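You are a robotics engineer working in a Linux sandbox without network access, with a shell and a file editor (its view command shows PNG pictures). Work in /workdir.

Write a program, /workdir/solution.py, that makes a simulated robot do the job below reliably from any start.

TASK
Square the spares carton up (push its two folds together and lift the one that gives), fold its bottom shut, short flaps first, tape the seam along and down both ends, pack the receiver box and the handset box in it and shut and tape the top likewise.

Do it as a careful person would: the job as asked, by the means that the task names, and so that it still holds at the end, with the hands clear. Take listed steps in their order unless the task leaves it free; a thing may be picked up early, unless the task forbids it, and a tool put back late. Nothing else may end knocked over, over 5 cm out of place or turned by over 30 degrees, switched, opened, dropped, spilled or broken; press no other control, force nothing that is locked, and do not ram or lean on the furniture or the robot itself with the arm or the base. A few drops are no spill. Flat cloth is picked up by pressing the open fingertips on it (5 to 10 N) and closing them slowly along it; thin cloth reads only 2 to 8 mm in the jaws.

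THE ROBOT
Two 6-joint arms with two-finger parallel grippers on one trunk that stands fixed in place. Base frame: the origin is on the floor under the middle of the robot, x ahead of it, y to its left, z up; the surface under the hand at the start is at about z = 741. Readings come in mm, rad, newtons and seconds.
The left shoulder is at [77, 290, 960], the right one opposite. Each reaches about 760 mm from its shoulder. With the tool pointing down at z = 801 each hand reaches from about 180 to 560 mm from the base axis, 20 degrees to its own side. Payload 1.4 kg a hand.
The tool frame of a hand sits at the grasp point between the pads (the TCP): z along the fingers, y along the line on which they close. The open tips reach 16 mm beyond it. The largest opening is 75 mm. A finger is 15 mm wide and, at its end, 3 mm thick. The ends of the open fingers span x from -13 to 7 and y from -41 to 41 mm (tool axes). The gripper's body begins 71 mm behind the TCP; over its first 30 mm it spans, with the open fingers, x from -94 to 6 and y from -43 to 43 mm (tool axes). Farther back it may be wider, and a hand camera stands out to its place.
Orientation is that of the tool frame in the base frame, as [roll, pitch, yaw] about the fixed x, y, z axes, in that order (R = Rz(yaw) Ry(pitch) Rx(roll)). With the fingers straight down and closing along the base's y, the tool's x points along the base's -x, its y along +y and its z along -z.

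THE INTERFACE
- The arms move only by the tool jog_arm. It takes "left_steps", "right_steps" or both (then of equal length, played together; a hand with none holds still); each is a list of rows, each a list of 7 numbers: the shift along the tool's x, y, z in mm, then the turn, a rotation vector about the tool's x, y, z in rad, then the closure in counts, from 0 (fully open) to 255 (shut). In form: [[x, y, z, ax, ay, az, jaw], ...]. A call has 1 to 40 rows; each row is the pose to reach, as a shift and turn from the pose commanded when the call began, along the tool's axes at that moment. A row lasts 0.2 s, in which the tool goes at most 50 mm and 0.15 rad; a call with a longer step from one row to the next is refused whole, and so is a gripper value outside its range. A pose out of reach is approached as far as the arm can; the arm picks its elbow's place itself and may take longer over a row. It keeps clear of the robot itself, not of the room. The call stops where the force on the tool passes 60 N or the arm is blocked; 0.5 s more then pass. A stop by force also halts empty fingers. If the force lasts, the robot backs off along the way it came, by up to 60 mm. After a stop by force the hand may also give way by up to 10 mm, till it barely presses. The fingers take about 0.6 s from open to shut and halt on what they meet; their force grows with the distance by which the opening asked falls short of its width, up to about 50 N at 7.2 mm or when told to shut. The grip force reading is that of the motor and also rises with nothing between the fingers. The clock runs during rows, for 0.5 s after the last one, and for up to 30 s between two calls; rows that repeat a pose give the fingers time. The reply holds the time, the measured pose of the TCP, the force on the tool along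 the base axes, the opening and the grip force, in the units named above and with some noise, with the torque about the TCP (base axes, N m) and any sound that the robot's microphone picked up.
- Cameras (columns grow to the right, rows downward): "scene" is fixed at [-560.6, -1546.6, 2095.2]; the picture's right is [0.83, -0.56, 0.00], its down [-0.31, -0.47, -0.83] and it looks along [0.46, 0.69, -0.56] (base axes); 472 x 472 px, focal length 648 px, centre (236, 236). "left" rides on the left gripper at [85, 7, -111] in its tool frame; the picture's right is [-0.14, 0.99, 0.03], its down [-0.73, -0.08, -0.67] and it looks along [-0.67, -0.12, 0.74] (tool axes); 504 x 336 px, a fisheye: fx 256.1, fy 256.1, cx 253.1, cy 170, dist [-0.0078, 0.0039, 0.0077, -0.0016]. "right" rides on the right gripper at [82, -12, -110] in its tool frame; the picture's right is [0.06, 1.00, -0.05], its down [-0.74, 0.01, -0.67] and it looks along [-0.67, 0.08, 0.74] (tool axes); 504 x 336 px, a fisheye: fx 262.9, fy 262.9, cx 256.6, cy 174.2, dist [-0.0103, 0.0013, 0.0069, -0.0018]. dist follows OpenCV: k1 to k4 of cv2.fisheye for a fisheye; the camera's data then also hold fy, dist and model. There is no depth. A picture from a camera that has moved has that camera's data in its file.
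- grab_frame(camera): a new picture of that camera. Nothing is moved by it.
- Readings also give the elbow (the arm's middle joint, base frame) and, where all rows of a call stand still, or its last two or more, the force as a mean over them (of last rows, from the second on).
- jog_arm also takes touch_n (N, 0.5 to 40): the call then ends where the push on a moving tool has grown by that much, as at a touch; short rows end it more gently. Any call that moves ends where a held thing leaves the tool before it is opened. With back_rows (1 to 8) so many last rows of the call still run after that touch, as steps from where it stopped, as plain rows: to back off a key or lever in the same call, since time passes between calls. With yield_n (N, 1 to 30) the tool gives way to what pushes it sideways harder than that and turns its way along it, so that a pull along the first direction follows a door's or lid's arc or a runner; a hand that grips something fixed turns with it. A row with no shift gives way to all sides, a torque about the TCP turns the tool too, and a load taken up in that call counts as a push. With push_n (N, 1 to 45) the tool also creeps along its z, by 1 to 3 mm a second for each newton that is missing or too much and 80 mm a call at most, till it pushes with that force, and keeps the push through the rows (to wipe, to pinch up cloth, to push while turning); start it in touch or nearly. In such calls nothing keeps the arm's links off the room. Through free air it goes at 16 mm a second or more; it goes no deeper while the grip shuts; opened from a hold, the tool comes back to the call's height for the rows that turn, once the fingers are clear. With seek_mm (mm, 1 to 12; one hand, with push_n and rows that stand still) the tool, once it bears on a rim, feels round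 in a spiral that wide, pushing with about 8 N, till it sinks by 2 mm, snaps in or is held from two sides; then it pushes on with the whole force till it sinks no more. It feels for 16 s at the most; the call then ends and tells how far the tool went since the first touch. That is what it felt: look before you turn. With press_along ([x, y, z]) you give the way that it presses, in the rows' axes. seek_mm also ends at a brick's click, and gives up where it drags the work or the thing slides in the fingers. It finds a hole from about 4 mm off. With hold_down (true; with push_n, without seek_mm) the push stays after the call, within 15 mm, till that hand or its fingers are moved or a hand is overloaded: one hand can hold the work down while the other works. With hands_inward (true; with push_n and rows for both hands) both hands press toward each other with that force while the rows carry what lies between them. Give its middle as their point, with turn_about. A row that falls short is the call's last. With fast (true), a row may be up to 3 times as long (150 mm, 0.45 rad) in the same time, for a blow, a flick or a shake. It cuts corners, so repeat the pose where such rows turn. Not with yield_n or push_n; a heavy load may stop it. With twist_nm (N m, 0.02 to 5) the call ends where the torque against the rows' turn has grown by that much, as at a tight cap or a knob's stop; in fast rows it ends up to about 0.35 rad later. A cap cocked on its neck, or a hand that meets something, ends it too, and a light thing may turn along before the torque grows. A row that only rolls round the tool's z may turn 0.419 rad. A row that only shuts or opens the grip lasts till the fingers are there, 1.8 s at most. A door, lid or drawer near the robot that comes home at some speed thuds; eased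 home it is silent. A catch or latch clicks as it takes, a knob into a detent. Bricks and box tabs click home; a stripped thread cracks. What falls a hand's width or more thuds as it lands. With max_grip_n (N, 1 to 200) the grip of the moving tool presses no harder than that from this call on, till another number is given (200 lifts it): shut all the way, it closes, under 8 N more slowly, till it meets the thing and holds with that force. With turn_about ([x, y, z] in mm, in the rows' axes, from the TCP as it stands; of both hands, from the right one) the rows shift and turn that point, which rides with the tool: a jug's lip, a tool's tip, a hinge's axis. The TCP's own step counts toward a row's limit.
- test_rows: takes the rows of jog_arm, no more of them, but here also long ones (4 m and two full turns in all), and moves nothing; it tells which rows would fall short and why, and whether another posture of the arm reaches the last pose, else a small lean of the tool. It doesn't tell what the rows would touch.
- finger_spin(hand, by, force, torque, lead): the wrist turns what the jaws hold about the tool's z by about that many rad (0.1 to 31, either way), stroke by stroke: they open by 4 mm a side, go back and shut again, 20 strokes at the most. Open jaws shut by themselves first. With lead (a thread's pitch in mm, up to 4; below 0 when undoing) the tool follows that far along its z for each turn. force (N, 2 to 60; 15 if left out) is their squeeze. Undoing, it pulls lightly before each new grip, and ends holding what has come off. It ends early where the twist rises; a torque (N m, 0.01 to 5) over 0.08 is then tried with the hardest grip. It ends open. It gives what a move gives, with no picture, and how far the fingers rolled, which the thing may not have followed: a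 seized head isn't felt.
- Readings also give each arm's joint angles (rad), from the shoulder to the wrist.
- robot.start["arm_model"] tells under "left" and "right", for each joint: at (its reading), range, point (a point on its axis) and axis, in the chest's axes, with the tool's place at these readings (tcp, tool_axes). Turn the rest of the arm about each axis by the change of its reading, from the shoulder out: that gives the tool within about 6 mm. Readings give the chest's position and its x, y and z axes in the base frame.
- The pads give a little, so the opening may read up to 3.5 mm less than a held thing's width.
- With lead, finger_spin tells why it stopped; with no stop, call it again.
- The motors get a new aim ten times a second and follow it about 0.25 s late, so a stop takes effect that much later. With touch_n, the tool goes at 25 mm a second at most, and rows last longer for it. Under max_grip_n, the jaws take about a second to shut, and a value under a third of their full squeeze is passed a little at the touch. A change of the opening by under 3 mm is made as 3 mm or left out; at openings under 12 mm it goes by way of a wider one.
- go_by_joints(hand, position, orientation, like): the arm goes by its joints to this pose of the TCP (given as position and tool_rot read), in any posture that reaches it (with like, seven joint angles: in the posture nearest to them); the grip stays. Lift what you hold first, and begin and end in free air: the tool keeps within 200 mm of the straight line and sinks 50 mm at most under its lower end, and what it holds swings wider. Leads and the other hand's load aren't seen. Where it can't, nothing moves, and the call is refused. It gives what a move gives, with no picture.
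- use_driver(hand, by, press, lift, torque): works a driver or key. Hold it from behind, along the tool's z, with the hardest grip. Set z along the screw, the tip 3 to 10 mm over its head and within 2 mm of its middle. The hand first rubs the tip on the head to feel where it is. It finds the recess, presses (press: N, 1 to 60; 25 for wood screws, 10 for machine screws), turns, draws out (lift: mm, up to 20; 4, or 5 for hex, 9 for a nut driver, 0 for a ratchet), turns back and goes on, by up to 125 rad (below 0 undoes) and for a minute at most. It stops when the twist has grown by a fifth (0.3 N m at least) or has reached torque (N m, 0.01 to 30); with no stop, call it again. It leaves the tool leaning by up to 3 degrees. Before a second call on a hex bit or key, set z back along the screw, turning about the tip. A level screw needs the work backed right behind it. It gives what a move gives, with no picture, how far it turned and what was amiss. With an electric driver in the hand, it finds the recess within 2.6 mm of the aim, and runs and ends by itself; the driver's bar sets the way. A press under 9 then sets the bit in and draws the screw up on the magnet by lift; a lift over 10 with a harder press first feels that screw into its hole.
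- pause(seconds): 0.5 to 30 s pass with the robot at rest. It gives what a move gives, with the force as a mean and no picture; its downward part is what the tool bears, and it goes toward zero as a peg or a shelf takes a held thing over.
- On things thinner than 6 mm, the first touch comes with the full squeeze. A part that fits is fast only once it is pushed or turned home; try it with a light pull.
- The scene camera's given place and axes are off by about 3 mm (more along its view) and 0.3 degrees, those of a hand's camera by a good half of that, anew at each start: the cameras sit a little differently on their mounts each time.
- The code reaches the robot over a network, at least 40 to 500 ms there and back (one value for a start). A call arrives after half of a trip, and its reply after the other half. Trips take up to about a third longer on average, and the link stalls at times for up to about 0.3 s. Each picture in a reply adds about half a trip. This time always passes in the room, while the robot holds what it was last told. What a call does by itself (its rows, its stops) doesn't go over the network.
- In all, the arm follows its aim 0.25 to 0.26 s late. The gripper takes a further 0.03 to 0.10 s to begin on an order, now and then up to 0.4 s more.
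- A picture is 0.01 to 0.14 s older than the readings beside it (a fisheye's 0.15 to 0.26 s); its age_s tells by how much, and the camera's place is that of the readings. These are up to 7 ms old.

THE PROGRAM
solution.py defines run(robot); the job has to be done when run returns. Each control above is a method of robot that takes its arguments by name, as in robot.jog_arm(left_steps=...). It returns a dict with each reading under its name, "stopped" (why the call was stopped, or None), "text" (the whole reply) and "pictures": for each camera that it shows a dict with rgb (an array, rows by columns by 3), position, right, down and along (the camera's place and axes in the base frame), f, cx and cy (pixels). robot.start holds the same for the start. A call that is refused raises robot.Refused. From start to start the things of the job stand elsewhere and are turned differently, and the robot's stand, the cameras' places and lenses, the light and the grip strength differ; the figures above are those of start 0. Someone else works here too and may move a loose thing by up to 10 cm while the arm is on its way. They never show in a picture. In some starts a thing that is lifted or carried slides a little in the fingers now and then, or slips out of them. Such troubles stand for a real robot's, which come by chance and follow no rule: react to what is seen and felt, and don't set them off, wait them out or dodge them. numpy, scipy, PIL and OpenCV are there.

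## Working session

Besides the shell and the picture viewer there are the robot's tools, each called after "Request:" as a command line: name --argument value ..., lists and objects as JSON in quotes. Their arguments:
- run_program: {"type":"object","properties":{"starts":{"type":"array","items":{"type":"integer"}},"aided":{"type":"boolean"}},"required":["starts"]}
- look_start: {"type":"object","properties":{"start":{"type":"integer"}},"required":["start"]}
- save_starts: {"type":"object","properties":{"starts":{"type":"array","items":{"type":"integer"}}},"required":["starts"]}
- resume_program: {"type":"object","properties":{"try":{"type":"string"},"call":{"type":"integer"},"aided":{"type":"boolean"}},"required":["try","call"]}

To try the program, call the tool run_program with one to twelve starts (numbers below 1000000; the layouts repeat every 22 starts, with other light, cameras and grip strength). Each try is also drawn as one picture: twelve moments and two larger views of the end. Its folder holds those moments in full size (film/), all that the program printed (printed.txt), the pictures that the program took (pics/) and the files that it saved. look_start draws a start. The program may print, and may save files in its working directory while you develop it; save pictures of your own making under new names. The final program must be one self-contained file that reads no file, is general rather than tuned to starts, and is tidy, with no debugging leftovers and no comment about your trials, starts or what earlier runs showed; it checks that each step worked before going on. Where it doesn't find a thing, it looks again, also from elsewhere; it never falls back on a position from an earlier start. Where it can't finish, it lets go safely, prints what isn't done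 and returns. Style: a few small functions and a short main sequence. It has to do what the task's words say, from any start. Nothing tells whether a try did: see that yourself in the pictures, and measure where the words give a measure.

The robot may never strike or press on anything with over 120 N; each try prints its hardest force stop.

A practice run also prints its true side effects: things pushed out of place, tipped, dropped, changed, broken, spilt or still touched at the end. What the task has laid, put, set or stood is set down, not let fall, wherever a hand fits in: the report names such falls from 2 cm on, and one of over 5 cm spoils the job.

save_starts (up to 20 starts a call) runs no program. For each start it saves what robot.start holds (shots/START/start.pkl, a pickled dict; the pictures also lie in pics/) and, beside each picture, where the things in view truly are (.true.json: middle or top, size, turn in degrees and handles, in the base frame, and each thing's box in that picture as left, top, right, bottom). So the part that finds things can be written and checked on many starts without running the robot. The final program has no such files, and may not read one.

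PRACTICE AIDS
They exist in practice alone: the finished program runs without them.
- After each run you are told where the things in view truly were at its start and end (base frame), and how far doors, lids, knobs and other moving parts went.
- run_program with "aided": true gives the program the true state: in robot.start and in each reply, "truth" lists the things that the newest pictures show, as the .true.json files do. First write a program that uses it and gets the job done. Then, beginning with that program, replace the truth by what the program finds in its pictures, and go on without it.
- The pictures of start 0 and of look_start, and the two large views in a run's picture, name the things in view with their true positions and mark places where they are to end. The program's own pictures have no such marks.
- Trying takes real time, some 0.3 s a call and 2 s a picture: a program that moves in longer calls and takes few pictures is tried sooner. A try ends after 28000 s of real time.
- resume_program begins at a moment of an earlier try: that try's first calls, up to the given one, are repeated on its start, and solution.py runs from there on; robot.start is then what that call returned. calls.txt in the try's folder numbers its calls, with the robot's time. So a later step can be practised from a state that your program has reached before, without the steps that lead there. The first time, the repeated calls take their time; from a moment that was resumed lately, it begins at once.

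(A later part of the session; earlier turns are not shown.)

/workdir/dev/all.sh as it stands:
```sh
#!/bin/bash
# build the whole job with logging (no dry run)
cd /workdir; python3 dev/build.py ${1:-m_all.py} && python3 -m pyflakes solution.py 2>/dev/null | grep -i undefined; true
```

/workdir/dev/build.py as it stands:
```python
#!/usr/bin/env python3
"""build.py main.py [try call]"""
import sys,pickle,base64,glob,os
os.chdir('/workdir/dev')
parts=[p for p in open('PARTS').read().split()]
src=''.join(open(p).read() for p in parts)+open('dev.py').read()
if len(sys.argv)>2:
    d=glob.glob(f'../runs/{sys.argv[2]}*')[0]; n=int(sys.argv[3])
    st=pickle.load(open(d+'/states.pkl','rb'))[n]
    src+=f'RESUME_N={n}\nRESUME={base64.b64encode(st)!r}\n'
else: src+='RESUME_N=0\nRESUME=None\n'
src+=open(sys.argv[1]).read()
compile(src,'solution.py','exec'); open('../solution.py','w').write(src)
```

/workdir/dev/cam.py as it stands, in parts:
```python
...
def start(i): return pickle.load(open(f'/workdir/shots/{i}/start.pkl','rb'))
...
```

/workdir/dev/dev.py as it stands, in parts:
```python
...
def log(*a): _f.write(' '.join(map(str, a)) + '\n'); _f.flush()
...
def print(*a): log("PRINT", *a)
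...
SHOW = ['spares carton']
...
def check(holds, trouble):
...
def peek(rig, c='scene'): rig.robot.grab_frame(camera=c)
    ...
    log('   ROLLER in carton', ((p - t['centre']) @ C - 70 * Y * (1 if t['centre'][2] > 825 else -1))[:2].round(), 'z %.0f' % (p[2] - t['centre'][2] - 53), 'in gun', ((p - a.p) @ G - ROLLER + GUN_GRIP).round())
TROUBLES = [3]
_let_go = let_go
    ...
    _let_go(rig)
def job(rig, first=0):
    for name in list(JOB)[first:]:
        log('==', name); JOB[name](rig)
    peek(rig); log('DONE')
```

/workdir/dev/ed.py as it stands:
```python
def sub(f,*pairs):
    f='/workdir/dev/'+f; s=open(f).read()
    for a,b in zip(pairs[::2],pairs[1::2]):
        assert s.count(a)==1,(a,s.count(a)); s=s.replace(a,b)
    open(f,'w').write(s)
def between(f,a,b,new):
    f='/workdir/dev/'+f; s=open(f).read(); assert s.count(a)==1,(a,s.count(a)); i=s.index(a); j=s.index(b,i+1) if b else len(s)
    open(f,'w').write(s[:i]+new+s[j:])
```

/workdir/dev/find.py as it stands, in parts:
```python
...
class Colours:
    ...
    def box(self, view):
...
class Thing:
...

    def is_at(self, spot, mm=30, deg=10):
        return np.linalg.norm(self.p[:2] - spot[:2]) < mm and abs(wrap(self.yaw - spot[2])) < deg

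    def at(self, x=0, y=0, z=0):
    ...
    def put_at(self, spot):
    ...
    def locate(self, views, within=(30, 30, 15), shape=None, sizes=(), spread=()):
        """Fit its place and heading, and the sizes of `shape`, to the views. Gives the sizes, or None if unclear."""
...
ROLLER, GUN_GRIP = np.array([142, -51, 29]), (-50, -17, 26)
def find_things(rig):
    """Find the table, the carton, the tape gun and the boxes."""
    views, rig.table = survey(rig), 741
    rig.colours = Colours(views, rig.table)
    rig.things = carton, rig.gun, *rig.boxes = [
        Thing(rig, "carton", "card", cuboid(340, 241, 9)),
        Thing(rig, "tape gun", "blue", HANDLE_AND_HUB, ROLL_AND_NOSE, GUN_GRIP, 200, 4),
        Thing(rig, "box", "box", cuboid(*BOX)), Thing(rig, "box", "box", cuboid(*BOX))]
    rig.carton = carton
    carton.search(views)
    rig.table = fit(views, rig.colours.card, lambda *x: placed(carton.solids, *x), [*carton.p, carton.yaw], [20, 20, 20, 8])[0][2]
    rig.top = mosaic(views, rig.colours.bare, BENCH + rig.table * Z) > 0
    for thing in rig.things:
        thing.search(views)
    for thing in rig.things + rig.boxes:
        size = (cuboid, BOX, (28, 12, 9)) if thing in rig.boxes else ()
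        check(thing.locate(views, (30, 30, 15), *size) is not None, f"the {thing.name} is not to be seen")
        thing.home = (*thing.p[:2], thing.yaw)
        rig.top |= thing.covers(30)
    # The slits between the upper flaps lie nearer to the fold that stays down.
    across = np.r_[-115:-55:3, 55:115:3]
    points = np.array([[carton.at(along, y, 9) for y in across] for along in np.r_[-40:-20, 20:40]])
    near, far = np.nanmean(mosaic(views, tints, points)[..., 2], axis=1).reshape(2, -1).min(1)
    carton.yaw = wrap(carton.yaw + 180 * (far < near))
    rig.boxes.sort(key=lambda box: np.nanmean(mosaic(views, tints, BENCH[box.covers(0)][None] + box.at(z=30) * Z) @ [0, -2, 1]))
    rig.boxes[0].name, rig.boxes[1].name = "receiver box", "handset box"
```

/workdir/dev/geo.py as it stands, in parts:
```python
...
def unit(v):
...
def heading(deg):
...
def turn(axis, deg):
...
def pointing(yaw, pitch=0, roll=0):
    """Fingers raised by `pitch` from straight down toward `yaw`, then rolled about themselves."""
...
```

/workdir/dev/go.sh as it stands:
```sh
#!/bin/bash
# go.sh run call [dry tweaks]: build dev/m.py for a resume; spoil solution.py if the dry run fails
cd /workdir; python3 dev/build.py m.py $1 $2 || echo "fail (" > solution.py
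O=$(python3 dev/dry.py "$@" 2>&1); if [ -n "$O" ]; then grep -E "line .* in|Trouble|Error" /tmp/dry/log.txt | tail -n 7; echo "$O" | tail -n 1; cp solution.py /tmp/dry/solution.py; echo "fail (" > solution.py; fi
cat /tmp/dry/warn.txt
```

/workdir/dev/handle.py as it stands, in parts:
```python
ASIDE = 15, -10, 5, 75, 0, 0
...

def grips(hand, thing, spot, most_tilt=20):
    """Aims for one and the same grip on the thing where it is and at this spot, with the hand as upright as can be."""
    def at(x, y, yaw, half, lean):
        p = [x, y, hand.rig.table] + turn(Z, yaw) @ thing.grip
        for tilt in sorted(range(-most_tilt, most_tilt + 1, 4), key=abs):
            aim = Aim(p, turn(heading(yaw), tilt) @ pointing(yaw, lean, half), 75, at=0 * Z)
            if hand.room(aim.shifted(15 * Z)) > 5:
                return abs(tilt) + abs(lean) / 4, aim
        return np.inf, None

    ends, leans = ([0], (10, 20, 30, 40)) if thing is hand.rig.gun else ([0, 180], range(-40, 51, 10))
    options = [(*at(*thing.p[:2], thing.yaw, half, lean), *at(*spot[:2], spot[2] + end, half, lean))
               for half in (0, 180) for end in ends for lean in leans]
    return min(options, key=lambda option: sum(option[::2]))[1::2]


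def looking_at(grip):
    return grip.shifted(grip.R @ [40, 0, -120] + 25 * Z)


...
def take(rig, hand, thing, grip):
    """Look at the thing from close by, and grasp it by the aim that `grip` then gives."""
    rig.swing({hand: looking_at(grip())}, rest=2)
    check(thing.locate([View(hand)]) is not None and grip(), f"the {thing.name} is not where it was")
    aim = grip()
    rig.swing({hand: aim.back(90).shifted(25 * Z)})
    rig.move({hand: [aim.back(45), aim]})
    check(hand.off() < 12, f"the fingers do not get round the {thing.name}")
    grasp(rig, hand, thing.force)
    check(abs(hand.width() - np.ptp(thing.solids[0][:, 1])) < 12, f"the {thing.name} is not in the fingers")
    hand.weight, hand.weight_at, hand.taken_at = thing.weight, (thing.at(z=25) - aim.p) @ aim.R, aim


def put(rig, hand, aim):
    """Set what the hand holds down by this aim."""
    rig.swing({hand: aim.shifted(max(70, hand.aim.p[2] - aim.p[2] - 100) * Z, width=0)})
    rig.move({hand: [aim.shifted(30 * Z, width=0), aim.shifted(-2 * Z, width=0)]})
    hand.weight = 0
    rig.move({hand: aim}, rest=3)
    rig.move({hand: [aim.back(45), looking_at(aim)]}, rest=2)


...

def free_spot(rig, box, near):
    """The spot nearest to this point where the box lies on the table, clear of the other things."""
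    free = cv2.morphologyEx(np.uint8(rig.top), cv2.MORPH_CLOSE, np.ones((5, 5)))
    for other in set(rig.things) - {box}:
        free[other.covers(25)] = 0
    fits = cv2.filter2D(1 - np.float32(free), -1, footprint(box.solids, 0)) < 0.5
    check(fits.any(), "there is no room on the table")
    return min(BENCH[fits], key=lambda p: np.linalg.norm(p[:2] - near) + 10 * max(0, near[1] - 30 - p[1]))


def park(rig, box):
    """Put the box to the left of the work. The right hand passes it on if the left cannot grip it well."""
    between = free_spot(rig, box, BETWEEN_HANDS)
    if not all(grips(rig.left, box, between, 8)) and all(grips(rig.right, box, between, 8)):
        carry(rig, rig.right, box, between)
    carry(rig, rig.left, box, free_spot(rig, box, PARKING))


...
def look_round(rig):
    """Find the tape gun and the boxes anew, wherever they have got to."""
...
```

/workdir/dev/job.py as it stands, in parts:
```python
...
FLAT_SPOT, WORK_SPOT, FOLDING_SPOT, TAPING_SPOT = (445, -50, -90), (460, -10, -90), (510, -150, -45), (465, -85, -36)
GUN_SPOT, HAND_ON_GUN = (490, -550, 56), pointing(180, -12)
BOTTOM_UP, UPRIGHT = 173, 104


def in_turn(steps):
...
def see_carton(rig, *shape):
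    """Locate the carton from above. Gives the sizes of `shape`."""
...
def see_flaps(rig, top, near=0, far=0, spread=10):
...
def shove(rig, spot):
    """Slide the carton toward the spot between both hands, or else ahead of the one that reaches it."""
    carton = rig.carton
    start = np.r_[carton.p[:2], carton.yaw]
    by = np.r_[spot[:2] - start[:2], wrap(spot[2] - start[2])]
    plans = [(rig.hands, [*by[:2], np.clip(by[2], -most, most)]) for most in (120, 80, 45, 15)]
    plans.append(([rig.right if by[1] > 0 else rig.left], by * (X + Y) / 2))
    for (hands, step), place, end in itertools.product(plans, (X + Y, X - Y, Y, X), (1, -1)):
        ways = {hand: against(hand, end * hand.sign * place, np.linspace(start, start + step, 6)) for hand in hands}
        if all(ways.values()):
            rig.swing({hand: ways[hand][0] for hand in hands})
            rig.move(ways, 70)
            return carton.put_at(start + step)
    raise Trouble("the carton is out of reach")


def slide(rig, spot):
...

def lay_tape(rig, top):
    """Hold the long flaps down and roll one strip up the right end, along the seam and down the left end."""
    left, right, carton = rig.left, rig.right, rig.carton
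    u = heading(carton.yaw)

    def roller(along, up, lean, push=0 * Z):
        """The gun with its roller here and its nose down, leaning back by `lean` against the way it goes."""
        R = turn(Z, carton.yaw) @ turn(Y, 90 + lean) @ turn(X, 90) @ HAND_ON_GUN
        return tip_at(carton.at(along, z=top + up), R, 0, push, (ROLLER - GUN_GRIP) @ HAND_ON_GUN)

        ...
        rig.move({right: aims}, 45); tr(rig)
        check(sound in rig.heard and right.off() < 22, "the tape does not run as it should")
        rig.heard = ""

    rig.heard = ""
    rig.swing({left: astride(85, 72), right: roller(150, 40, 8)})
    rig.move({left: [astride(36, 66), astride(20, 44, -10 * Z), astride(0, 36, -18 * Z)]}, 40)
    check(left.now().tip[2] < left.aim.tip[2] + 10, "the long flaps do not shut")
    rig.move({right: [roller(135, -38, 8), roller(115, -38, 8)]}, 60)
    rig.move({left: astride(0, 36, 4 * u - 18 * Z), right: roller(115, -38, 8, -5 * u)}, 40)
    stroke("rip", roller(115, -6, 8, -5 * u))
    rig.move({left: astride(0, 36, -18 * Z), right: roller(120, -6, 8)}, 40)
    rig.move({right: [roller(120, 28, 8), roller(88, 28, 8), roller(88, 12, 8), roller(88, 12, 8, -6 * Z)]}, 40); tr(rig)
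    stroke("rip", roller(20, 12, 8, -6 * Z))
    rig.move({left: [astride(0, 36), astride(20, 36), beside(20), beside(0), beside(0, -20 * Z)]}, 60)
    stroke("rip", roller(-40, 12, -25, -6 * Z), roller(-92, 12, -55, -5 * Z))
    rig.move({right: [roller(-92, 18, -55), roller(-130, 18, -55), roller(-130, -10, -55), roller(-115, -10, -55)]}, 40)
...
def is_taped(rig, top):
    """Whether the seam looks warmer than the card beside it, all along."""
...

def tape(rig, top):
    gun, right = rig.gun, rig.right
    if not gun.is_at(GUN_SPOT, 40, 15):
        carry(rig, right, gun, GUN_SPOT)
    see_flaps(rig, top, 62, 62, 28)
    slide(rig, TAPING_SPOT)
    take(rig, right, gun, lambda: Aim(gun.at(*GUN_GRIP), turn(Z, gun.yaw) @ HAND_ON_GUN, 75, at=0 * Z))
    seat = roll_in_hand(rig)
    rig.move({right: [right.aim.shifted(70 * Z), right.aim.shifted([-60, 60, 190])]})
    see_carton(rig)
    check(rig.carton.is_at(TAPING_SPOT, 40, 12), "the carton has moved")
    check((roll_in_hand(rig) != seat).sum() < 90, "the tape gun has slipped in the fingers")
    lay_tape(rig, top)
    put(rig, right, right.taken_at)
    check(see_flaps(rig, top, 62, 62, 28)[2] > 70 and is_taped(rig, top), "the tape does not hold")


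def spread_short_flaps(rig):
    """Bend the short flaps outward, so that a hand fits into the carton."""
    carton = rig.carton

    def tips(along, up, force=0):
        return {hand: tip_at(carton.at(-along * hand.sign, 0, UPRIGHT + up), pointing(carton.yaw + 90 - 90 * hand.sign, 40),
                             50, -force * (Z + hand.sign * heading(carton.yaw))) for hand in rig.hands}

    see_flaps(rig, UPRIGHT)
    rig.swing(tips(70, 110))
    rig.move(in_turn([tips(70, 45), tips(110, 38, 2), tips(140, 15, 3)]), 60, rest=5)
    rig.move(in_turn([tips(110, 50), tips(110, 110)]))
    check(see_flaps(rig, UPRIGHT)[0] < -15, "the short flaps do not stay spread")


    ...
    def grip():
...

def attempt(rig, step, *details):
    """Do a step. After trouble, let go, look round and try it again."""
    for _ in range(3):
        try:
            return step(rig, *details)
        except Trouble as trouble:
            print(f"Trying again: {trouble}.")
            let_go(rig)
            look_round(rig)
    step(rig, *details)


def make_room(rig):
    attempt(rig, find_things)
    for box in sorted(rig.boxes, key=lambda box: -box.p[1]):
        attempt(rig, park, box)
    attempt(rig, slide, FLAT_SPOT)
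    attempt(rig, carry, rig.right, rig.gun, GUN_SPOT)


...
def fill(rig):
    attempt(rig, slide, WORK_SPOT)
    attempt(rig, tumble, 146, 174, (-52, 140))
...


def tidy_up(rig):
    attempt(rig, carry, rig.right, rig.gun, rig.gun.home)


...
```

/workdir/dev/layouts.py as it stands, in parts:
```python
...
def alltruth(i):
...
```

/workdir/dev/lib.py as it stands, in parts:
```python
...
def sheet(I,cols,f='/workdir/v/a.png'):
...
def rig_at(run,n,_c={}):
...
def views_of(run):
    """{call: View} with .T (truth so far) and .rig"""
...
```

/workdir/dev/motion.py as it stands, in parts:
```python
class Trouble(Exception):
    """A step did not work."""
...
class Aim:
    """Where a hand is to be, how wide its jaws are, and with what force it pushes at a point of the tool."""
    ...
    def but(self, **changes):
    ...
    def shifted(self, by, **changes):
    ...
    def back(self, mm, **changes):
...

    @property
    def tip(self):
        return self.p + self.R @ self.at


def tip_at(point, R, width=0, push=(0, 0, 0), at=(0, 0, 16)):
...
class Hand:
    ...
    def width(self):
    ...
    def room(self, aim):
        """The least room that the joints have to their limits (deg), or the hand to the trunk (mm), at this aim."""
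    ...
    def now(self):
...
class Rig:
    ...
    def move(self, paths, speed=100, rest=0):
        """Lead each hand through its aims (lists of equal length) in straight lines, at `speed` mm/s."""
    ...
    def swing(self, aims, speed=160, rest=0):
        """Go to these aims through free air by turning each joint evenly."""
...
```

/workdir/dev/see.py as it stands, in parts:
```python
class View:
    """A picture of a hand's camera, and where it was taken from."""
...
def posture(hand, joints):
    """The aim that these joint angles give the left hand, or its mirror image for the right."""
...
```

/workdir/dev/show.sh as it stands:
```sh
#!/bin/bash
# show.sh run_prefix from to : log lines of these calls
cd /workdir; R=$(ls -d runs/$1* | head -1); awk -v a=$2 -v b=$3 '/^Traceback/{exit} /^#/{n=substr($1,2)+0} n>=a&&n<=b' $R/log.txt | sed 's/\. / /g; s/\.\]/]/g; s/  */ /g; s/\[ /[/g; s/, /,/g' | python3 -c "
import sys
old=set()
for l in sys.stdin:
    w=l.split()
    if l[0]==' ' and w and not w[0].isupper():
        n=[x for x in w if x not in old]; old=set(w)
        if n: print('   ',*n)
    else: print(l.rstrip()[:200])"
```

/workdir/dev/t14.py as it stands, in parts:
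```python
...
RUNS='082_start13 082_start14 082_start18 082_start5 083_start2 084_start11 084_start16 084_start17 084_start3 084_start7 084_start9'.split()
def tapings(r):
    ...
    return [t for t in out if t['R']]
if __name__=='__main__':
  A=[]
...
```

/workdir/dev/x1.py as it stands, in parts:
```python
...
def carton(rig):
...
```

View /workdir/v/a.png

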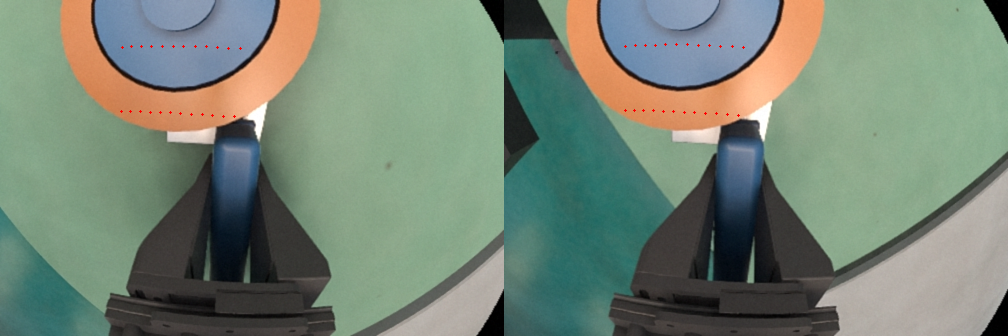

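```bash
cd /workdir/dev
cat > t12.py <<'E'
exec(open('t14.py').read().split("if __name__")[0])
for spot in ((490,-550,56),(470,-545,56),(470,-545,66),(470,-535,50),(455,-540,56)):
    o=[]
    for r in RUNS:
        rig=rig_at(r,tapings(r)[0]['took']); g=rig.gun; g.put_at(spot); a=Aim(g.at(*GUN_GRIP), turn(Z, g.yaw) @ HAND_ON_GUN, 75)
        o.append('%d/%d'%(rig.right.room(a),rig.right.room(a.shifted(70*Z))))
    print(spot,*o)
E
python3 t12.py; cd ..; for s in 7 16; do grep -A3 "take.* R .*w2[0-9]" runs/084_start$s/log.txt | head -5 | sed 's/.*\(blu.*\)/\1/' | cut -c1-120; done
```

```text
(490, -550, 56) 21/8 22/11 16/4 24/14 21/9 -8/-16 17/4 2/-14 -15/-23 17/4 21/8
(470, -545, 56) 27/15 27/16 27/16 31/20 27/16 21/8 25/14 23/10 14/-6 25/13 27/16
(470, -545, 66) 16/1 18/7 9/-9 19/8 16/4 -13/-22 11/-9 -10/-19 -20/-29 10/-9 16/1
(470, -535, 50) 34/23 28/23 33/24 33/28 31/23 30/19 30/22 31/20 26/14 31/21 33/24
(455, -540, 56) 31/19 30/20 31/20 35/24 30/20 26/14 29/18 27/16 21/9 29/18 31/20
#294 take 550 R [ 559. -616.  766.] e [ 3 -1 10] w22 f [ 2  0 -2]
blu[586, -574, 775]y44t13
#295 carry 552 R [ 559. -616.  836.] e [-1 -1 -1] w22
blu[581, -574, 833]y43t14
--
#89 take 188 R [ 556. -560.  772.] e [-1  2 -6] w22
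blu[579, -512, 775]y47t1
#90 carry 189 R [ 556. -560.  842.] e [ 0 -2  6] w22 f [ 2  0 -2]
blu[580, -516, 856]y45t6
--
```

```bash
cd /workdir/dev && python3 - <<'E'
from ed import *
between('handle.py','def grips(','def looking_at','''def grips(hand, thing, spots, most_tilt=20):
    """Aims for one and the same grip on the thing at two spots, with the hand as upright as can be."""
    def at(x, y, yaw, half, lean):
        p = [x, y, hand.rig.table] + turn(Z, yaw) @ thing.grip
        for tilt in sorted(range(-most_tilt, most_tilt + 1, 4), key=abs):
            R = turn(heading(yaw), tilt) @ pointing(yaw, lean, half)
            lower_tip = thing.grip[2] - abs(R[2]) @ [0, 41, 16]
            aim = Aim(p + max(0, 2 - lower_tip) * Z, R, 75, at=0 * Z)
            if hand.room(aim.shifted(15 * Z)) > 5:
                return abs(tilt) + abs(lean) / 4, aim
        return np.inf, None

    ends, leans = ([0], (10, 20, 30, 40)) if thing is hand.rig.gun else ([0, 180], range(-40, 51, 10))
    options = [(*at(*spots[0], half, lean), *at(*(spots[1] + end * Z), half, lean))
               for half in (0, 180) for end in ends for lean in leans]
    return min(options, key=lambda option: sum(option[::2]))[1::2]


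''')
between('handle.py','def put(','def free_spot','''def release(rig, hand, aim):
    hand.weight = 0
    rig.move({hand: aim}, rest=3)
    rig.move({hand: [aim.back(45), looking_at(aim)]}, rest=2)


def put(rig, hand, aim):
    """Set what the hand holds down by this aim."""
    rig.swing({hand: aim.shifted(max(70, hand.aim.p[2] - aim.p[2] - 100) * Z, width=0)})
    rig.move({hand: [aim.shifted(30 * Z, width=0), aim.shifted(-2 * Z, width=0)]})
    release(rig, hand, aim)


def carry(rig, hand, thing, spot, drag=False):
    """Carry the thing to the spot, or drag it there with the hand aslant, which reaches farther."""
    def aims():
        pair = grips(hand, thing, (thing.spot, spot), 60 if drag else 20)
        check(all(pair), f"the {thing.name} is out of reach")
        aslant = max(pair, key=lambda aim: aim.R[2, 2])
        return [aslant.but(p=[*aim.p[:2], aslant.p[2]]) for aim in pair] if drag else pair

    if thing.is_at(spot, 20):
        return
    rig.swing({other: posture(other, ASIDE) for other in rig.hands if other is not hand})
    take(rig, hand, thing, lambda: aims()[0])
    if drag:
        rig.move({hand: aims()[1].but(width=0)}, 60)
        release(rig, hand, aims()[1])
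    else:
        rig.move({hand: hand.aim.shifted(70 * Z)})
        put(rig, hand, aims()[1])
    thing.put_at(spot)
    check(thing.locate([View(hand)], (50, 50, 30)) is not None, f"the {thing.name} is not where it was put")


def move_gun(rig, spot):
    right, gun = rig.right, rig.gun

    def near(place):
        """The place, or one so much nearer to the shoulder that the gun can be carried from it."""
        inward = unit((right.shoulder[0] - place) * (X + Y))
        spots = (place + mm * inward for mm in (0, *range(60, 300, 30)))
        return next((spot for spot in spots if all(grips(right, gun, (spot, spot), 12))), place)

    carry(rig, right, gun, near(gun.spot), drag=True)
    carry(rig, right, gun, near(spot))
    if not gun.is_at(spot, 35, 180):
        carry(rig, right, gun, (*spot[:2], gun.yaw), drag=True)


''')
sub('handle.py','is not None and grip(), f"the','is not None, f"the',
 'check(abs(hand.width() - np.ptp(thing.solids[0][:, 1])) < 12,','check(-10 < hand.width() - np.ptp(thing.solids[0][:, 1]) < 16,',
 '''    if not all(grips(rig.left, box, between, 8)) and all(grips(rig.right, box, between, 8)):
''','''    left_can, right_can = (all(grips(hand, box, (box.spot, between), 8)) for hand in rig.hands)
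    if right_can and not left_can:
''')
sub('find.py','''    def is_at(self''','''    @property
    def spot(self):
        return np.array([*self.p[:2], self.yaw])

    def is_at(self''','thing.home = (*thing.p[:2], thing.yaw)','thing.home = thing.spot')
sub('job.py','start = np.r_[carton.p[:2], carton.yaw]','start = carton.spot','(490, -550, 56)','(475, -540, 48)',
 'attempt(rig, carry, rig.right, rig.gun, GUN_SPOT)','attempt(rig, move_gun, GUN_SPOT)','attempt(rig, carry, rig.right, rig.gun, rig.gun.home)','attempt(rig, move_gun, rig.gun.home)',
 '(120, 80, 45, 15)','(120, 80, 45, 30, 15)','attempt(rig, slide, WORK_SPOT)','attempt(rig, slide, WORK_SPOT - 25 * X)')
between('job.py','def attempt(','def make_room','''def attempt(rig, step, *details):
    """Do a step. After trouble, let go, look round and try it again."""
    for tried in range(TRIES):
        try:
            if tried:
                let_go(rig)
                look_round(rig)
            return step(rig, *details)
        except Trouble as trouble:
            print(f"Trouble: {trouble}.")
    raise Trouble("a step keeps failing")


''')
sub('job.py','BOTTOM_UP, UPRIGHT = 173, 104\n','BOTTOM_UP, UPRIGHT = 173, 104\nTRIES = 5\n')
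between('job.py','def tape(','def spread_short','''def tape(rig, top):
    gun, right = rig.gun, rig.right
    move_gun(rig, GUN_SPOT)
    see_flaps(rig, top, 62, 62, 28)
    slide(rig, TAPING_SPOT)
    take(rig, right, gun, lambda: Aim(gun.at(*GUN_GRIP), turn(Z, gun.yaw) @ HAND_ON_GUN, 75, at=0 * Z))
    too_high = (right.now().but(at=(ROLLER - GUN_GRIP) @ HAND_ON_GUN).tip - gun.at(*ROLLER)) * Z
    seat = roll_in_hand(rig)
    rig.move({right: [right.aim.shifted(70 * Z), right.aim.shifted([-60, 60, 190])]})
    see_carton(rig)
    check(rig.carton.is_at(TAPING_SPOT, 40, 12), "the carton has moved")
    lay_tape(rig, top, (ROLLER - GUN_GRIP - too_high) @ HAND_ON_GUN, seat)
    put(rig, right, right.taken_at)
    check(see_flaps(rig, top, 62, 62, 28)[2] > 70 and is_taped(rig, top), "the tape does not hold")


''')
sub('job.py','def lay_tape(rig, top):','def lay_tape(rig, top, roller_in_hand, seat):','R, 0, push, (ROLLER - GUN_GRIP) @ HAND_ON_GUN)','R, 0, push, roller_in_hand)',
'''    rig.move({right: [roller(135, -38, 8), roller(115''','''    check((roll_in_hand(rig) != seat).sum() < 90, "the tape gun has slipped in the fingers")
    rig.move({right: [roller(135, -38, 8), roller(115''')
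between('dev.py','TROUBLES = [3]','def job(','''TROUBLES = [4]
def print(*a):
    log("PRINT", *a)
    log('WHERE', *[f'{f.name}:{f.line[:60]}' for f in traceback.extract_tb(__import__('sys').exc_info()[2]) if f.name not in ("check", "move", "play")][1:])
    TROUBLES[0] -= 1
    if TROUBLES[0] < 0: raise RuntimeError('enough')
_let_go = let_go
def let_go(rig): peek(rig); _let_go(rig)
_rih = roll_in_hand
def roll_in_hand(rig):
    r = _rih(rig); log('   SEAT', r.sum()); return r
''')
E
cat > m.py <<'E'
def main(rig):
    TROUBLES[0]=1
    attempt(rig, slide, FLAT_SPOT)
    attempt(rig, move_gun, GUN_SPOT); tidy_up(rig); log('DONE')
SHOW+=['blue tape gun']
_grasp=grasp
def grasp(rig,hand,force):
    peek(rig,'right'); _grasp(rig,hand,force); peek(rig,'right')
E
cd ..; dev/go.sh 085_start28 50
```

```text
NEAR arms/plate/pole/table+22 [549.  29. 241. -24.] carry:rig.move({hand: aims()[1].but(width=0)}, 60)
EASED 11 right take:rig.swing({hand: looking_at(grip())}, rest=2)
EASED 11 right release:rig.move({hand: [aim.back(45), looking_at(aim)]}, 
EASED 6 right take:rig.swing({hand: aim.back(90).shifted(25 * Z)})
EASED 2 right take:rig.move({hand: [aim.back(45), aim]})
EASED 2 right carry:rig.move({hand: hand.aim.shifted(70 * Z)})
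EASED 2 right put:rig.swing({hand: aim.shifted(max(70, hand.aim.p[2]
```

Request:
resume_program --try "085_start28" --call 50 --aided true

```text
start 28: the program ran to its end; ended at 217 s after 71 calls; force stops 0; side effects: none; picture: runs/086_start28/film.png
truly, at the start (base frame, mm): spares carton middle [492.0, -257.0, 735.0], turned -92.0 degrees; receiver box middle [612.0, -33.0, 752.0], turned 74.0 degrees; spares carton inside top [448.0, -255.0, 807.0], turned -92.0 degrees; handset box middle [620.0, 138.0, 749.0], turned 0.0 degrees; spares carton front bottom flap middle [406.0, -253.0, 735.0], turned to 0.0 degrees (shut 90.0, open 0.0); spares carton left bottom flap middle [411.0, -223.0, 741.0], turned to 0.0 degrees (shut 90.0, open 0.0); spares carton back bottom flap middle [400.0, -393.0, 744.0], turned to 0.0 degrees (shut 90.0, open 0.0); spares carton left wall middle [493.0, -226.0, 741.0], turned to 2.0 degrees (shut 90.0, open 0.0); spares carton back wall middle [486.0, -396.0, 744.0], turned to 178.0 degrees (shut 90.0, open 0.0); spares carton left top flap middle [576.0, -230.0, 741.0], turned to 0.0 degrees (shut 90.0, open 0.0); spares carton front top flap middle [578.0, -260.0, 735.0], turned to 0.0 degrees (shut 90.0, open 0.0); spares carton back top flap middle [573.0, -400.0, 744.0], turned to 0.0 degrees (shut 90.0, open 0.0)
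truly, at the end (base frame, mm): spares carton middle [471.0, 5.0, 735.0], turned -96.0 degrees; receiver box middle [613.0, 149.0, 752.0], turned 73.0 degrees; spares carton inside top [427.0, 9.0, 807.0], turned -96.0 degrees; handset box middle [626.0, 236.0, 749.0], turned -17.0 degrees; spares carton right bottom flap middle [373.0, -157.0, 737.0], turned to -0.0 degrees (shut 90.0, open 0.0); spares carton back bottom flap middle [372.0, -126.0, 744.0], turned to 0.0 degrees (shut 90.0, open 0.0); spares carton back wall middle [458.0, -135.0, 744.0], turned to 178.0 degrees (shut 90.0, open 0.0); spares carton back top flap middle [544.0, -143.0, 743.0], turned to 0.5 degrees (shut 90.0, open 0.0)
truly, parts that move: spares carton front bottom flap turns from 90 (shut) to 0 (open) degrees: 0 at the start, 0 to 0 on the way, -0 at the end; spares carton left bottom flap turns from 90 (shut) to 0 (open) degrees: 0 at the start, 0 to 0.4 on the way, 0.4 at the end; spares carton back bottom flap turns from 90 (shut) to 0 (open) degrees: 0 at the start, 0 to 0 on the way, 0 at the end; spares carton left wall turns from 90 (shut) to 0 (open) degrees: 2 at the start, 2 to 2 on the way, 2 at the end; spares carton back wall turns from 90 (shut) to 0 (open) degrees: 178 at the start, 178 to 178 on the way, 178 at the end; spares carton left top flap turns from 90 (shut) to 0 (open) degrees: 0 at the start, 0 to 0 on the way, 0 at the end; spares carton front top flap turns from 90 (shut) to 0 (open) degrees: 0 at the start, 0 to 0 on the way, 0 at the end; spares carton back top flap turns from 90 (shut) to 0 (open) degrees: 0 at the start, 0 to 0.5 on the way, 0.5 at the end
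```

```bash
cd /workdir; dev/show.sh 086 60 200 | grep -v "look_round" | sed 's/spa\[[^ ]*//' | grep -v "^ *$" | cut -c1-170 | head -90
```

```text
#60 carry 107 L [313 395 1052] e [0 -1 0] w0
#61 take 114 R [511 -760 865] e [-1 0 2] w75
 SEEN tape gun [608.3 -666.3] 75.0 err [-30.7 -0.3] -2.0 clarity 0.82
#63 take 117 R [537 -716 853] e [1 2 -4] w75
#64 take 119 R [612 -719 778] e [-2 -2 4] w75
    blu[642,-665,762]y77t0
#66 take 122 R [612 -719 778] e [1 -4 10] w0
    blu[660,-667,762]y84t0
PRINT Trouble: the tape gun is not in the fingers.
WHERE move_gun:carry(rig,right,gun,near(gun.spot),drag=True) carry:take(rig,hand,thing,lambda: aims()[0]) take:check(-10 < hand.width() - np.ptp(thing.solids[0][:,1]) < 1
#69 let_go 124 L [313 395 1052] e [-1 0 0] w20
#70 let_go 125 L [303 392 1080] e [-1 -1 1] w20
#71 let_go 126 R [613 -723 788] e [-2 1 -6] w20
#72 let_go 130 R [588 -721 1003] e [-1 -1 11] w20
    blu[660,-667,762]y84t0
 SEEN tape gun [633.6 -672.9] 82.9 err [-26.4 -5.9] -1.1 clarity 0.87
 SEEN receiver box [612.5 -34.9] 71.7 err [-0.5 -183.9] -1.3 clarity 0.11
 SEEN receiver box [632.8 234.8] 160.0 err [19.8 85.8] 87.0 clarity 0.75
 SEEN handset box [628.8 136.2] -2.4 err [2.8 -99.8] 14.6 clarity 0.23
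 SEEN handset box [622.6 156.1] 90.0 err [-3.4 -79.9] -73.0 clarity 0.53
#121 carry 217 L [313 395 1052] e [1 1 2] w0
PRINT Trouble: the tape gun is out of reach.
WHERE move_gun:carry(rig,right,gun,near(gun.spot),drag=True) carry:take(rig,hand,thing,lambda: aims()[0]) take:rig.swing({hand: looking_at(grip())},rest=2) <lambda>:take(
```

```bash
cd /workdir/dev && cat > t12.py <<'E'
exec(open('lib.py').read())
V=views_of('086'); 
sheet([V[n].rgb for n in (62,65,67)],3); a=V[65].rig.right.aim; print(a.R, V[65].rig.table)
E
python3 t12.py
```

```text
[[-0.1 -0.5  0.8]
 [-1.   0.1 -0. ]
 [-0.1 -0.8 -0.6]] 733.4927511225984
```

View /workdir/v/a.png

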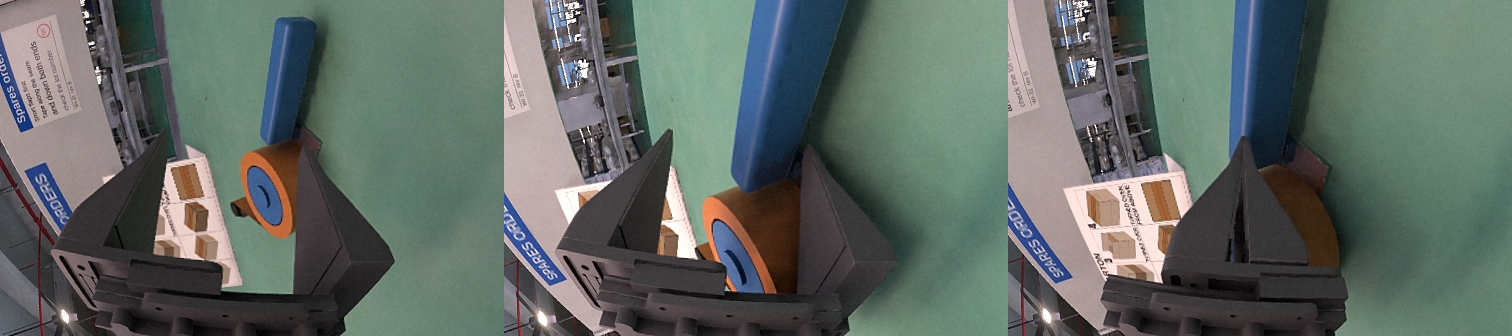

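```bash
cd /workdir/dev && python3 - <<'E'
from ed import *
sub('handle.py','''            R = turn(heading(yaw), tilt) @ pointing(yaw, lean, half)
            lower_tip = thing.grip[2] - abs(R[2]) @ [0, 41, 16]
            aim = Aim(p + max(0, 2 - lower_tip) * Z, R, 75, at=0 * Z)
''','''            aim = Aim(p, turn(heading(yaw), tilt) @ pointing(yaw, lean, half), 75, at=0 * Z)
''','60 if drag else 20','68 if drag else 20','aslant.but(p=[*aim.p[:2], aslant.p[2]])','aim.but(R=aslant.R, width=54)')
E
cat > m.py <<'E'
def main(rig):
    TROUBLES[0]=0
    attempt(rig, move_gun, GUN_SPOT); tidy_up(rig); log('DONE')
SHOW[:]=['blue tape gun']
_grasp=grasp
def grasp(rig,hand,force):
    peek(rig,'right'); _grasp(rig,hand,force); peek(rig,'right')
E
cd ..; dev/go.sh 086_start28 59
```

```text
NEAR arms/plate/pole/table+22 [550.  29. 241. -43.] carry:rig.move({hand: aims()[1].but(width=0)}, 60)
EASED 11 right take:rig.swing({hand: looking_at(grip())}, rest=2)
EASED 11 right release:rig.move({hand: [aim.back(45), looking_at(aim)]}, 
EASED 6 right take:rig.swing({hand: aim.back(90).shifted(25 * Z)})
EASED 2 right take:rig.move({hand: [aim.back(45), aim]})
EASED 2 right carry:rig.move({hand: hand.aim.shifted(70 * Z)})
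EASED 2 right put:rig.swing({hand: aim.shifted(max(70, hand.aim.p[2]
```

Request:
resume_program --try "086_start28" --call 59 --aided true

```text
start 28: the program ran to its end; ended at 122 s after 8 calls; force stops 0; side effects: sp gun is still touched; picture: runs/087_start28/film.png
truly, at the start (base frame, mm): spares carton middle [492.0, -257.0, 735.0], turned -92.0 degrees; receiver box middle [612.0, -33.0, 752.0], turned 74.0 degrees; spares carton inside top [448.0, -255.0, 807.0], turned -92.0 degrees; handset box middle [620.0, 138.0, 749.0], turned 0.0 degrees; spares carton front bottom flap middle [406.0, -253.0, 735.0], turned to 0.0 degrees (shut 90.0, open 0.0); spares carton left bottom flap middle [411.0, -223.0, 741.0], turned to 0.0 degrees (shut 90.0, open 0.0); spares carton back bottom flap middle [400.0, -393.0, 744.0], turned to 0.0 degrees (shut 90.0, open 0.0); spares carton left wall middle [493.0, -226.0, 741.0], turned to 2.0 degrees (shut 90.0, open 0.0); spares carton back wall middle [486.0, -396.0, 744.0], turned to 178.0 degrees (shut 90.0, open 0.0); spares carton left top flap middle [576.0, -230.0, 741.0], turned to 0.0 degrees (shut 90.0, open 0.0); spares carton front top flap middle [578.0, -260.0, 735.0], turned to 0.0 degrees (shut 90.0, open 0.0); spares carton back top flap middle [573.0, -400.0, 744.0], turned to 0.0 degrees (shut 90.0, open 0.0)
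truly, at the end (base frame, mm): spares carton middle [471.0, 5.0, 735.0], turned -96.0 degrees; receiver box middle [613.0, 149.0, 752.0], turned 73.0 degrees; spares carton inside top [427.0, 9.0, 807.0], turned -96.0 degrees; handset box middle [626.0, 236.0, 749.0], turned -17.0 degrees; blue tape gun middle [651.0, -664.0, 762.0], turned 76.0 degrees
truly, parts that move: spares carton front bottom flap turns from 90 (shut) to 0 (open) degrees: 0 at the start, 0 to 0 on the way, -0 at the end; spares carton left bottom flap turns from 90 (shut) to 0 (open) degrees: 0 at the start, 0 to 0.4 on the way, 0.4 at the end; spares carton back bottom flap turns from 90 (shut) to 0 (open) degrees: 0 at the start, 0 to 0 on the way, 0 at the end; spares carton left wall turns from 90 (shut) to 0 (open) degrees: 2 at the start, 2 to 2 on the way, 2 at the end; spares carton back wall turns from 90 (shut) to 0 (open) degrees: 178 at the start, 178 to 178 on the way, 178 at the end; spares carton left top flap turns from 90 (shut) to 0 (open) degrees: 0 at the start, 0 to 0 on the way, 0 at the end; spares carton front top flap turns from 90 (shut) to 0 (open) degrees: 0 at the start, 0 to 0 on the way, 0 at the end; spares carton back top flap turns from 90 (shut) to 0 (open) degrees: 0 at the start, 0 to 0.5 on the way, 0.5 at the end
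```

```bash
cd /workdir; dev/show.sh 087 60 200 | grep -v "look_round" | grep -v "^ *$" | cut -c1-150 | head -90
```

```text
#60 carry 106 L [313 395 1052] e [0 0 0] w0
#61 take 114 R [511 -760 847] e [0 -1 4] w55
    blu[639,-666,762]y77t0
 SEEN tape gun [608.2 -665.8] 75.2 err [-30.8 0.2] -1.8 clarity 0.79
#63 take 116 R [537 -715 834] e [1 2 -4] w55
#64 take 119 R [612 -718 759] e [-2 -4 8] w55 f [3 -1 -2]
    blu[646,-665,762]y77t0
#66 take 121 R [612 -718 759] e [-1 -5 9] w40 f [2 -1 -2]
    blu[651,-664,762]y76t0
PRINT Trouble: the tape gun is not in the fingers.
WHERE move_gun:carry(rig,right,gun,near(gun.spot),drag=True) carry:take(rig,hand,thing,lambda: aims()[0]) take:check(-10 < hand.width() - np.ptp(thing
```

```bash
cd /workdir/dev && sed -i 's/\[:, 1\]) < 16, f"the/[:, 1]) < 22, f"the/' handle.py; cd ..; dev/go.sh 086_start28 59 >/dev/null
```

```text
(no output)
```

Request:
resume_program --try "086_start28" --call 59 --aided true

```text
start 28: the program ran to its end; ended at 202 s after 45 calls; force stops 0; side effects: sp gun is still touched; picture: runs/088_start28/film.png
truly, at the start (base frame, mm): spares carton middle [492.0, -257.0, 735.0], turned -92.0 degrees; receiver box middle [612.0, -33.0, 752.0], turned 74.0 degrees; spares carton inside top [448.0, -255.0, 807.0], turned -92.0 degrees; handset box middle [620.0, 138.0, 749.0], turned 0.0 degrees; spares carton front bottom flap middle [406.0, -253.0, 735.0], turned to 0.0 degrees (shut 90.0, open 0.0); spares carton left bottom flap middle [411.0, -223.0, 741.0], turned to 0.0 degrees (shut 90.0, open 0.0); spares carton back bottom flap middle [400.0, -393.0, 744.0], turned to 0.0 degrees (shut 90.0, open 0.0); spares carton left wall middle [493.0, -226.0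, 741.0], turned to 2.0 degrees (shut 90.0, open 0.0); spares carton back wall middle [486.0, -396.0, 744.0], turned to 178.0 degrees (shut 90.0, open 0.0); spares carton left top flap middle [576.0, -230.0, 741.0], turned to 0.0 degrees (shut 90.0, open 0.0); spares carton front top flap middle [578.0, -260.0, 735.0], turned to 0.0 degrees (shut 90.0, open 0.0); spares carton back top flap middle [573.0, -400.0, 744.0], turned to 0.0 degrees (shut 90.0, open 0.0)
truly, at the end (base frame, mm): receiver box middle [613.0, 149.0, 752.0], turned 73.0 degrees; spares carton inside top [427.0, 9.0, 807.0], turned -96.0 degrees; handset box middle [626.0, 236.0, 749.0], turned -17.0 degrees; blue tape gun middle [476.0, -559.0, 762.0], turned 84.0 degrees
truly, parts that move: spares carton front bottom flap turns from 90 (shut) to 0 (open) degrees: 0 at the start, 0 to 0 on the way, 0 at the end; spares carton left bottom flap turns from 90 (shut) to 0 (open) degrees: 0 at the start, 0 to 0 on the way, 0 at the end; spares carton back bottom flap turns from 90 (shut) to 0 (open) degrees: 0 at the start, 0 to 0 on the way, 0 at the end; spares carton left wall turns from 90 (shut) to 0 (open) degrees: 2 at the start, 2 to 2 on the way, 2 at the end; spares carton back wall turns from 90 (shut) to 0 (open) degrees: 178 at the start, 178 to 178 on the way, 178 at the end; spares carton left top flap turns from 90 (shut) to 0 (open) degrees: 0 at the start, 0 to 0 on the way, 0 at the end; spares carton front top flap turns from 90 (shut) to 0 (open) degrees: 0 at the start, 0 to 0 on the way, 0 at the end; spares carton back top flap turns from 90 (shut) to 0 (open) degrees: 0 at the start, 0 to 0.5 on the way, 0.5 at the end
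```

```bash
cd /workdir; dev/show.sh 088 66 200 | grep -v "look_round" | grep -v "^ *$" | cut -c1-150 | head -90
```

```text
#66 take 121 R [612 -719 759] e [-1 -4 8] w40
    blu[650,-664,762]y75t0
#68 carry 126 R [445 -602 759] e [7 -5 13] w40 f [0 -1 -2]
    blu[488,-558,763]y76t2
#69 release 127 R [445 -602 759] e [4 -3 12] w54 f [2 -1 -4]
    blu[487,-558,762]y76t0
#70 release 130 R [341 -637 847] e [0 2 -2] w54
 SEEN tape gun [464.8 -550.6] 75.4 err [-22.2 7.4] -0.6 clarity 0.86
#72 carry 132 L [313 395 1052] e [0 0 0] w0
#73 take 140 R [448 -579 907] e [-1 1 2] w75
 SEEN tape gun [464.3 -557.4] 74.0 err [-22.7 0.6] -2.0 clarity 0.95
#75 take 147 R [463 -625 873] e [-2 1 -4] w75
#76 take 149 R [467 -610 759] e [0 1 -1] w75
#78 take 152 R [467 -610 759] e [1 2 -1] w22
    blu[487,-555,762]y76t0
#80 carry 154 R [467 -610 829] e [4 2 -2] w22
    blu[478,-564,831]y75t1
#81 put 155 R [454 -589 829] e [0 2 -4] w22
    blu[502,-533,824]y51t5
#82 put 157 R [454 -589 757] e [8 0 9] w22 f [0 -1 -3]
    blu[512,-535,768]y51t4
#83 release 158 R [454 -589 759] e [4 3 3] w75
    blu[515,-537,762]y52t0
#84 release 162 R [414 -633 896] e [0 0 3] w75
 SEEN tape gun [493.4 -533.6] 50.3 err [-21.6 3.4] -1.7 clarity 0.96
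#86 carry 164 L [313 395 1052] e [0 0 0] w0
#87 take 170 R [486 -569 910] e [0 0 -1] w75
 SEEN tape gun [493.5 -539.7] 50.3 err [-21.5 -2.7] -1.7 clarity 0.96
#89 take 173 R [465 -601 873] e [-4 -3 -2] w75
#90 take 175 R [475 -589 759] e [-1 0 1] w75
#92 take 178 R [475 -589 759] e [-1 1 1] w22
    blu[517,-538,762]y53t0
#94 carry 180 R [475 -589 829] e [1 4 0] w22
    blu[516,-536,831]y53t0
#95 put 181 R [445 -602 829] e [-2 0 0] w22
    blu[458,-556,828]y76t6
#96 put 183 R [445 -602 757] e [1 0 7] w22
    blu[458,-559,764]y77t5
#97 release 185 R [445 -602 759] e [0 2 -1] w75
    blu[458,-559,762]y78t0
#98 release 188 R [441 -582 909] e [2 1 4] w75
 SEEN tape gun [434.7 -558.6] 76.3 err [-23.3 0.4] -1.7 clarity 0.96
#100 carry 190 L [313 395 1052] e [0 0 0] w0
#101 take 198 R [328 -646 833] e [-1 0 1] w54
 SEEN tape gun [437.6 -549.9] 78.1 err [-20.4 9.1] 0.1 clarity 0.81
#103 take 200 R [363 -601 823] e [0 4 -3] w54
#104 take 202 R [444 -602 759] e [-1 -7 11] w54 f [5 -1 -4]
    blu[476,-559,762]y84t0
PRINT Trouble: the fingers do not get round the tape gun.
WHERE move_gun:carry(rig,right,gun,(*spot[:2],gun.yaw),drag=True) carry:take(rig,hand,thing,lambda: aims()[0]) take:check(hand.off() < 12,f"the finger
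```

```bash
cd /workdir/dev && python3 - <<'E'
from ed import *
sub('handle.py','aim.but(R=aslant.R, width=54)','aim.shifted(4 * Z, R=aslant.R, width=54)')
from layouts import alltruth
L=[[int(v) for v in alltruth(s).get('spares carton',{'centre':(493,-110)})['centre'][:2]] for s in range(22)]
open('dev.py','a').write(f'''LAYOUTS = {L}
def layout(rig):
    c = [t['centre'][:2] for t in rig.robot.start.get('truth', []) if t['name'] == 'spares carton']
    return np.linalg.norm(np.subtract(LAYOUTS, c), axis=1).argmin() if c else None
def inject(trouble, nth=1):
    """make the nth check with this text fail"""
    global check
    old, seen = check, []
    def check(holds, text):
        if trouble in text: seen.append(1)
        old(holds and not (trouble in text and len(seen) == nth), text)
''')
E
cat > m_all.py <<'E'
def main(rig):
    if layout(rig) == 16: inject('tape does not run', 3)
    if layout(rig) == 3: inject('tape does not run', 7)
    job(rig)
SHOW+=['receiver box','handset box','blue tape gun']
E
cd ..; dev/all.sh
```

```text
(no output)
```

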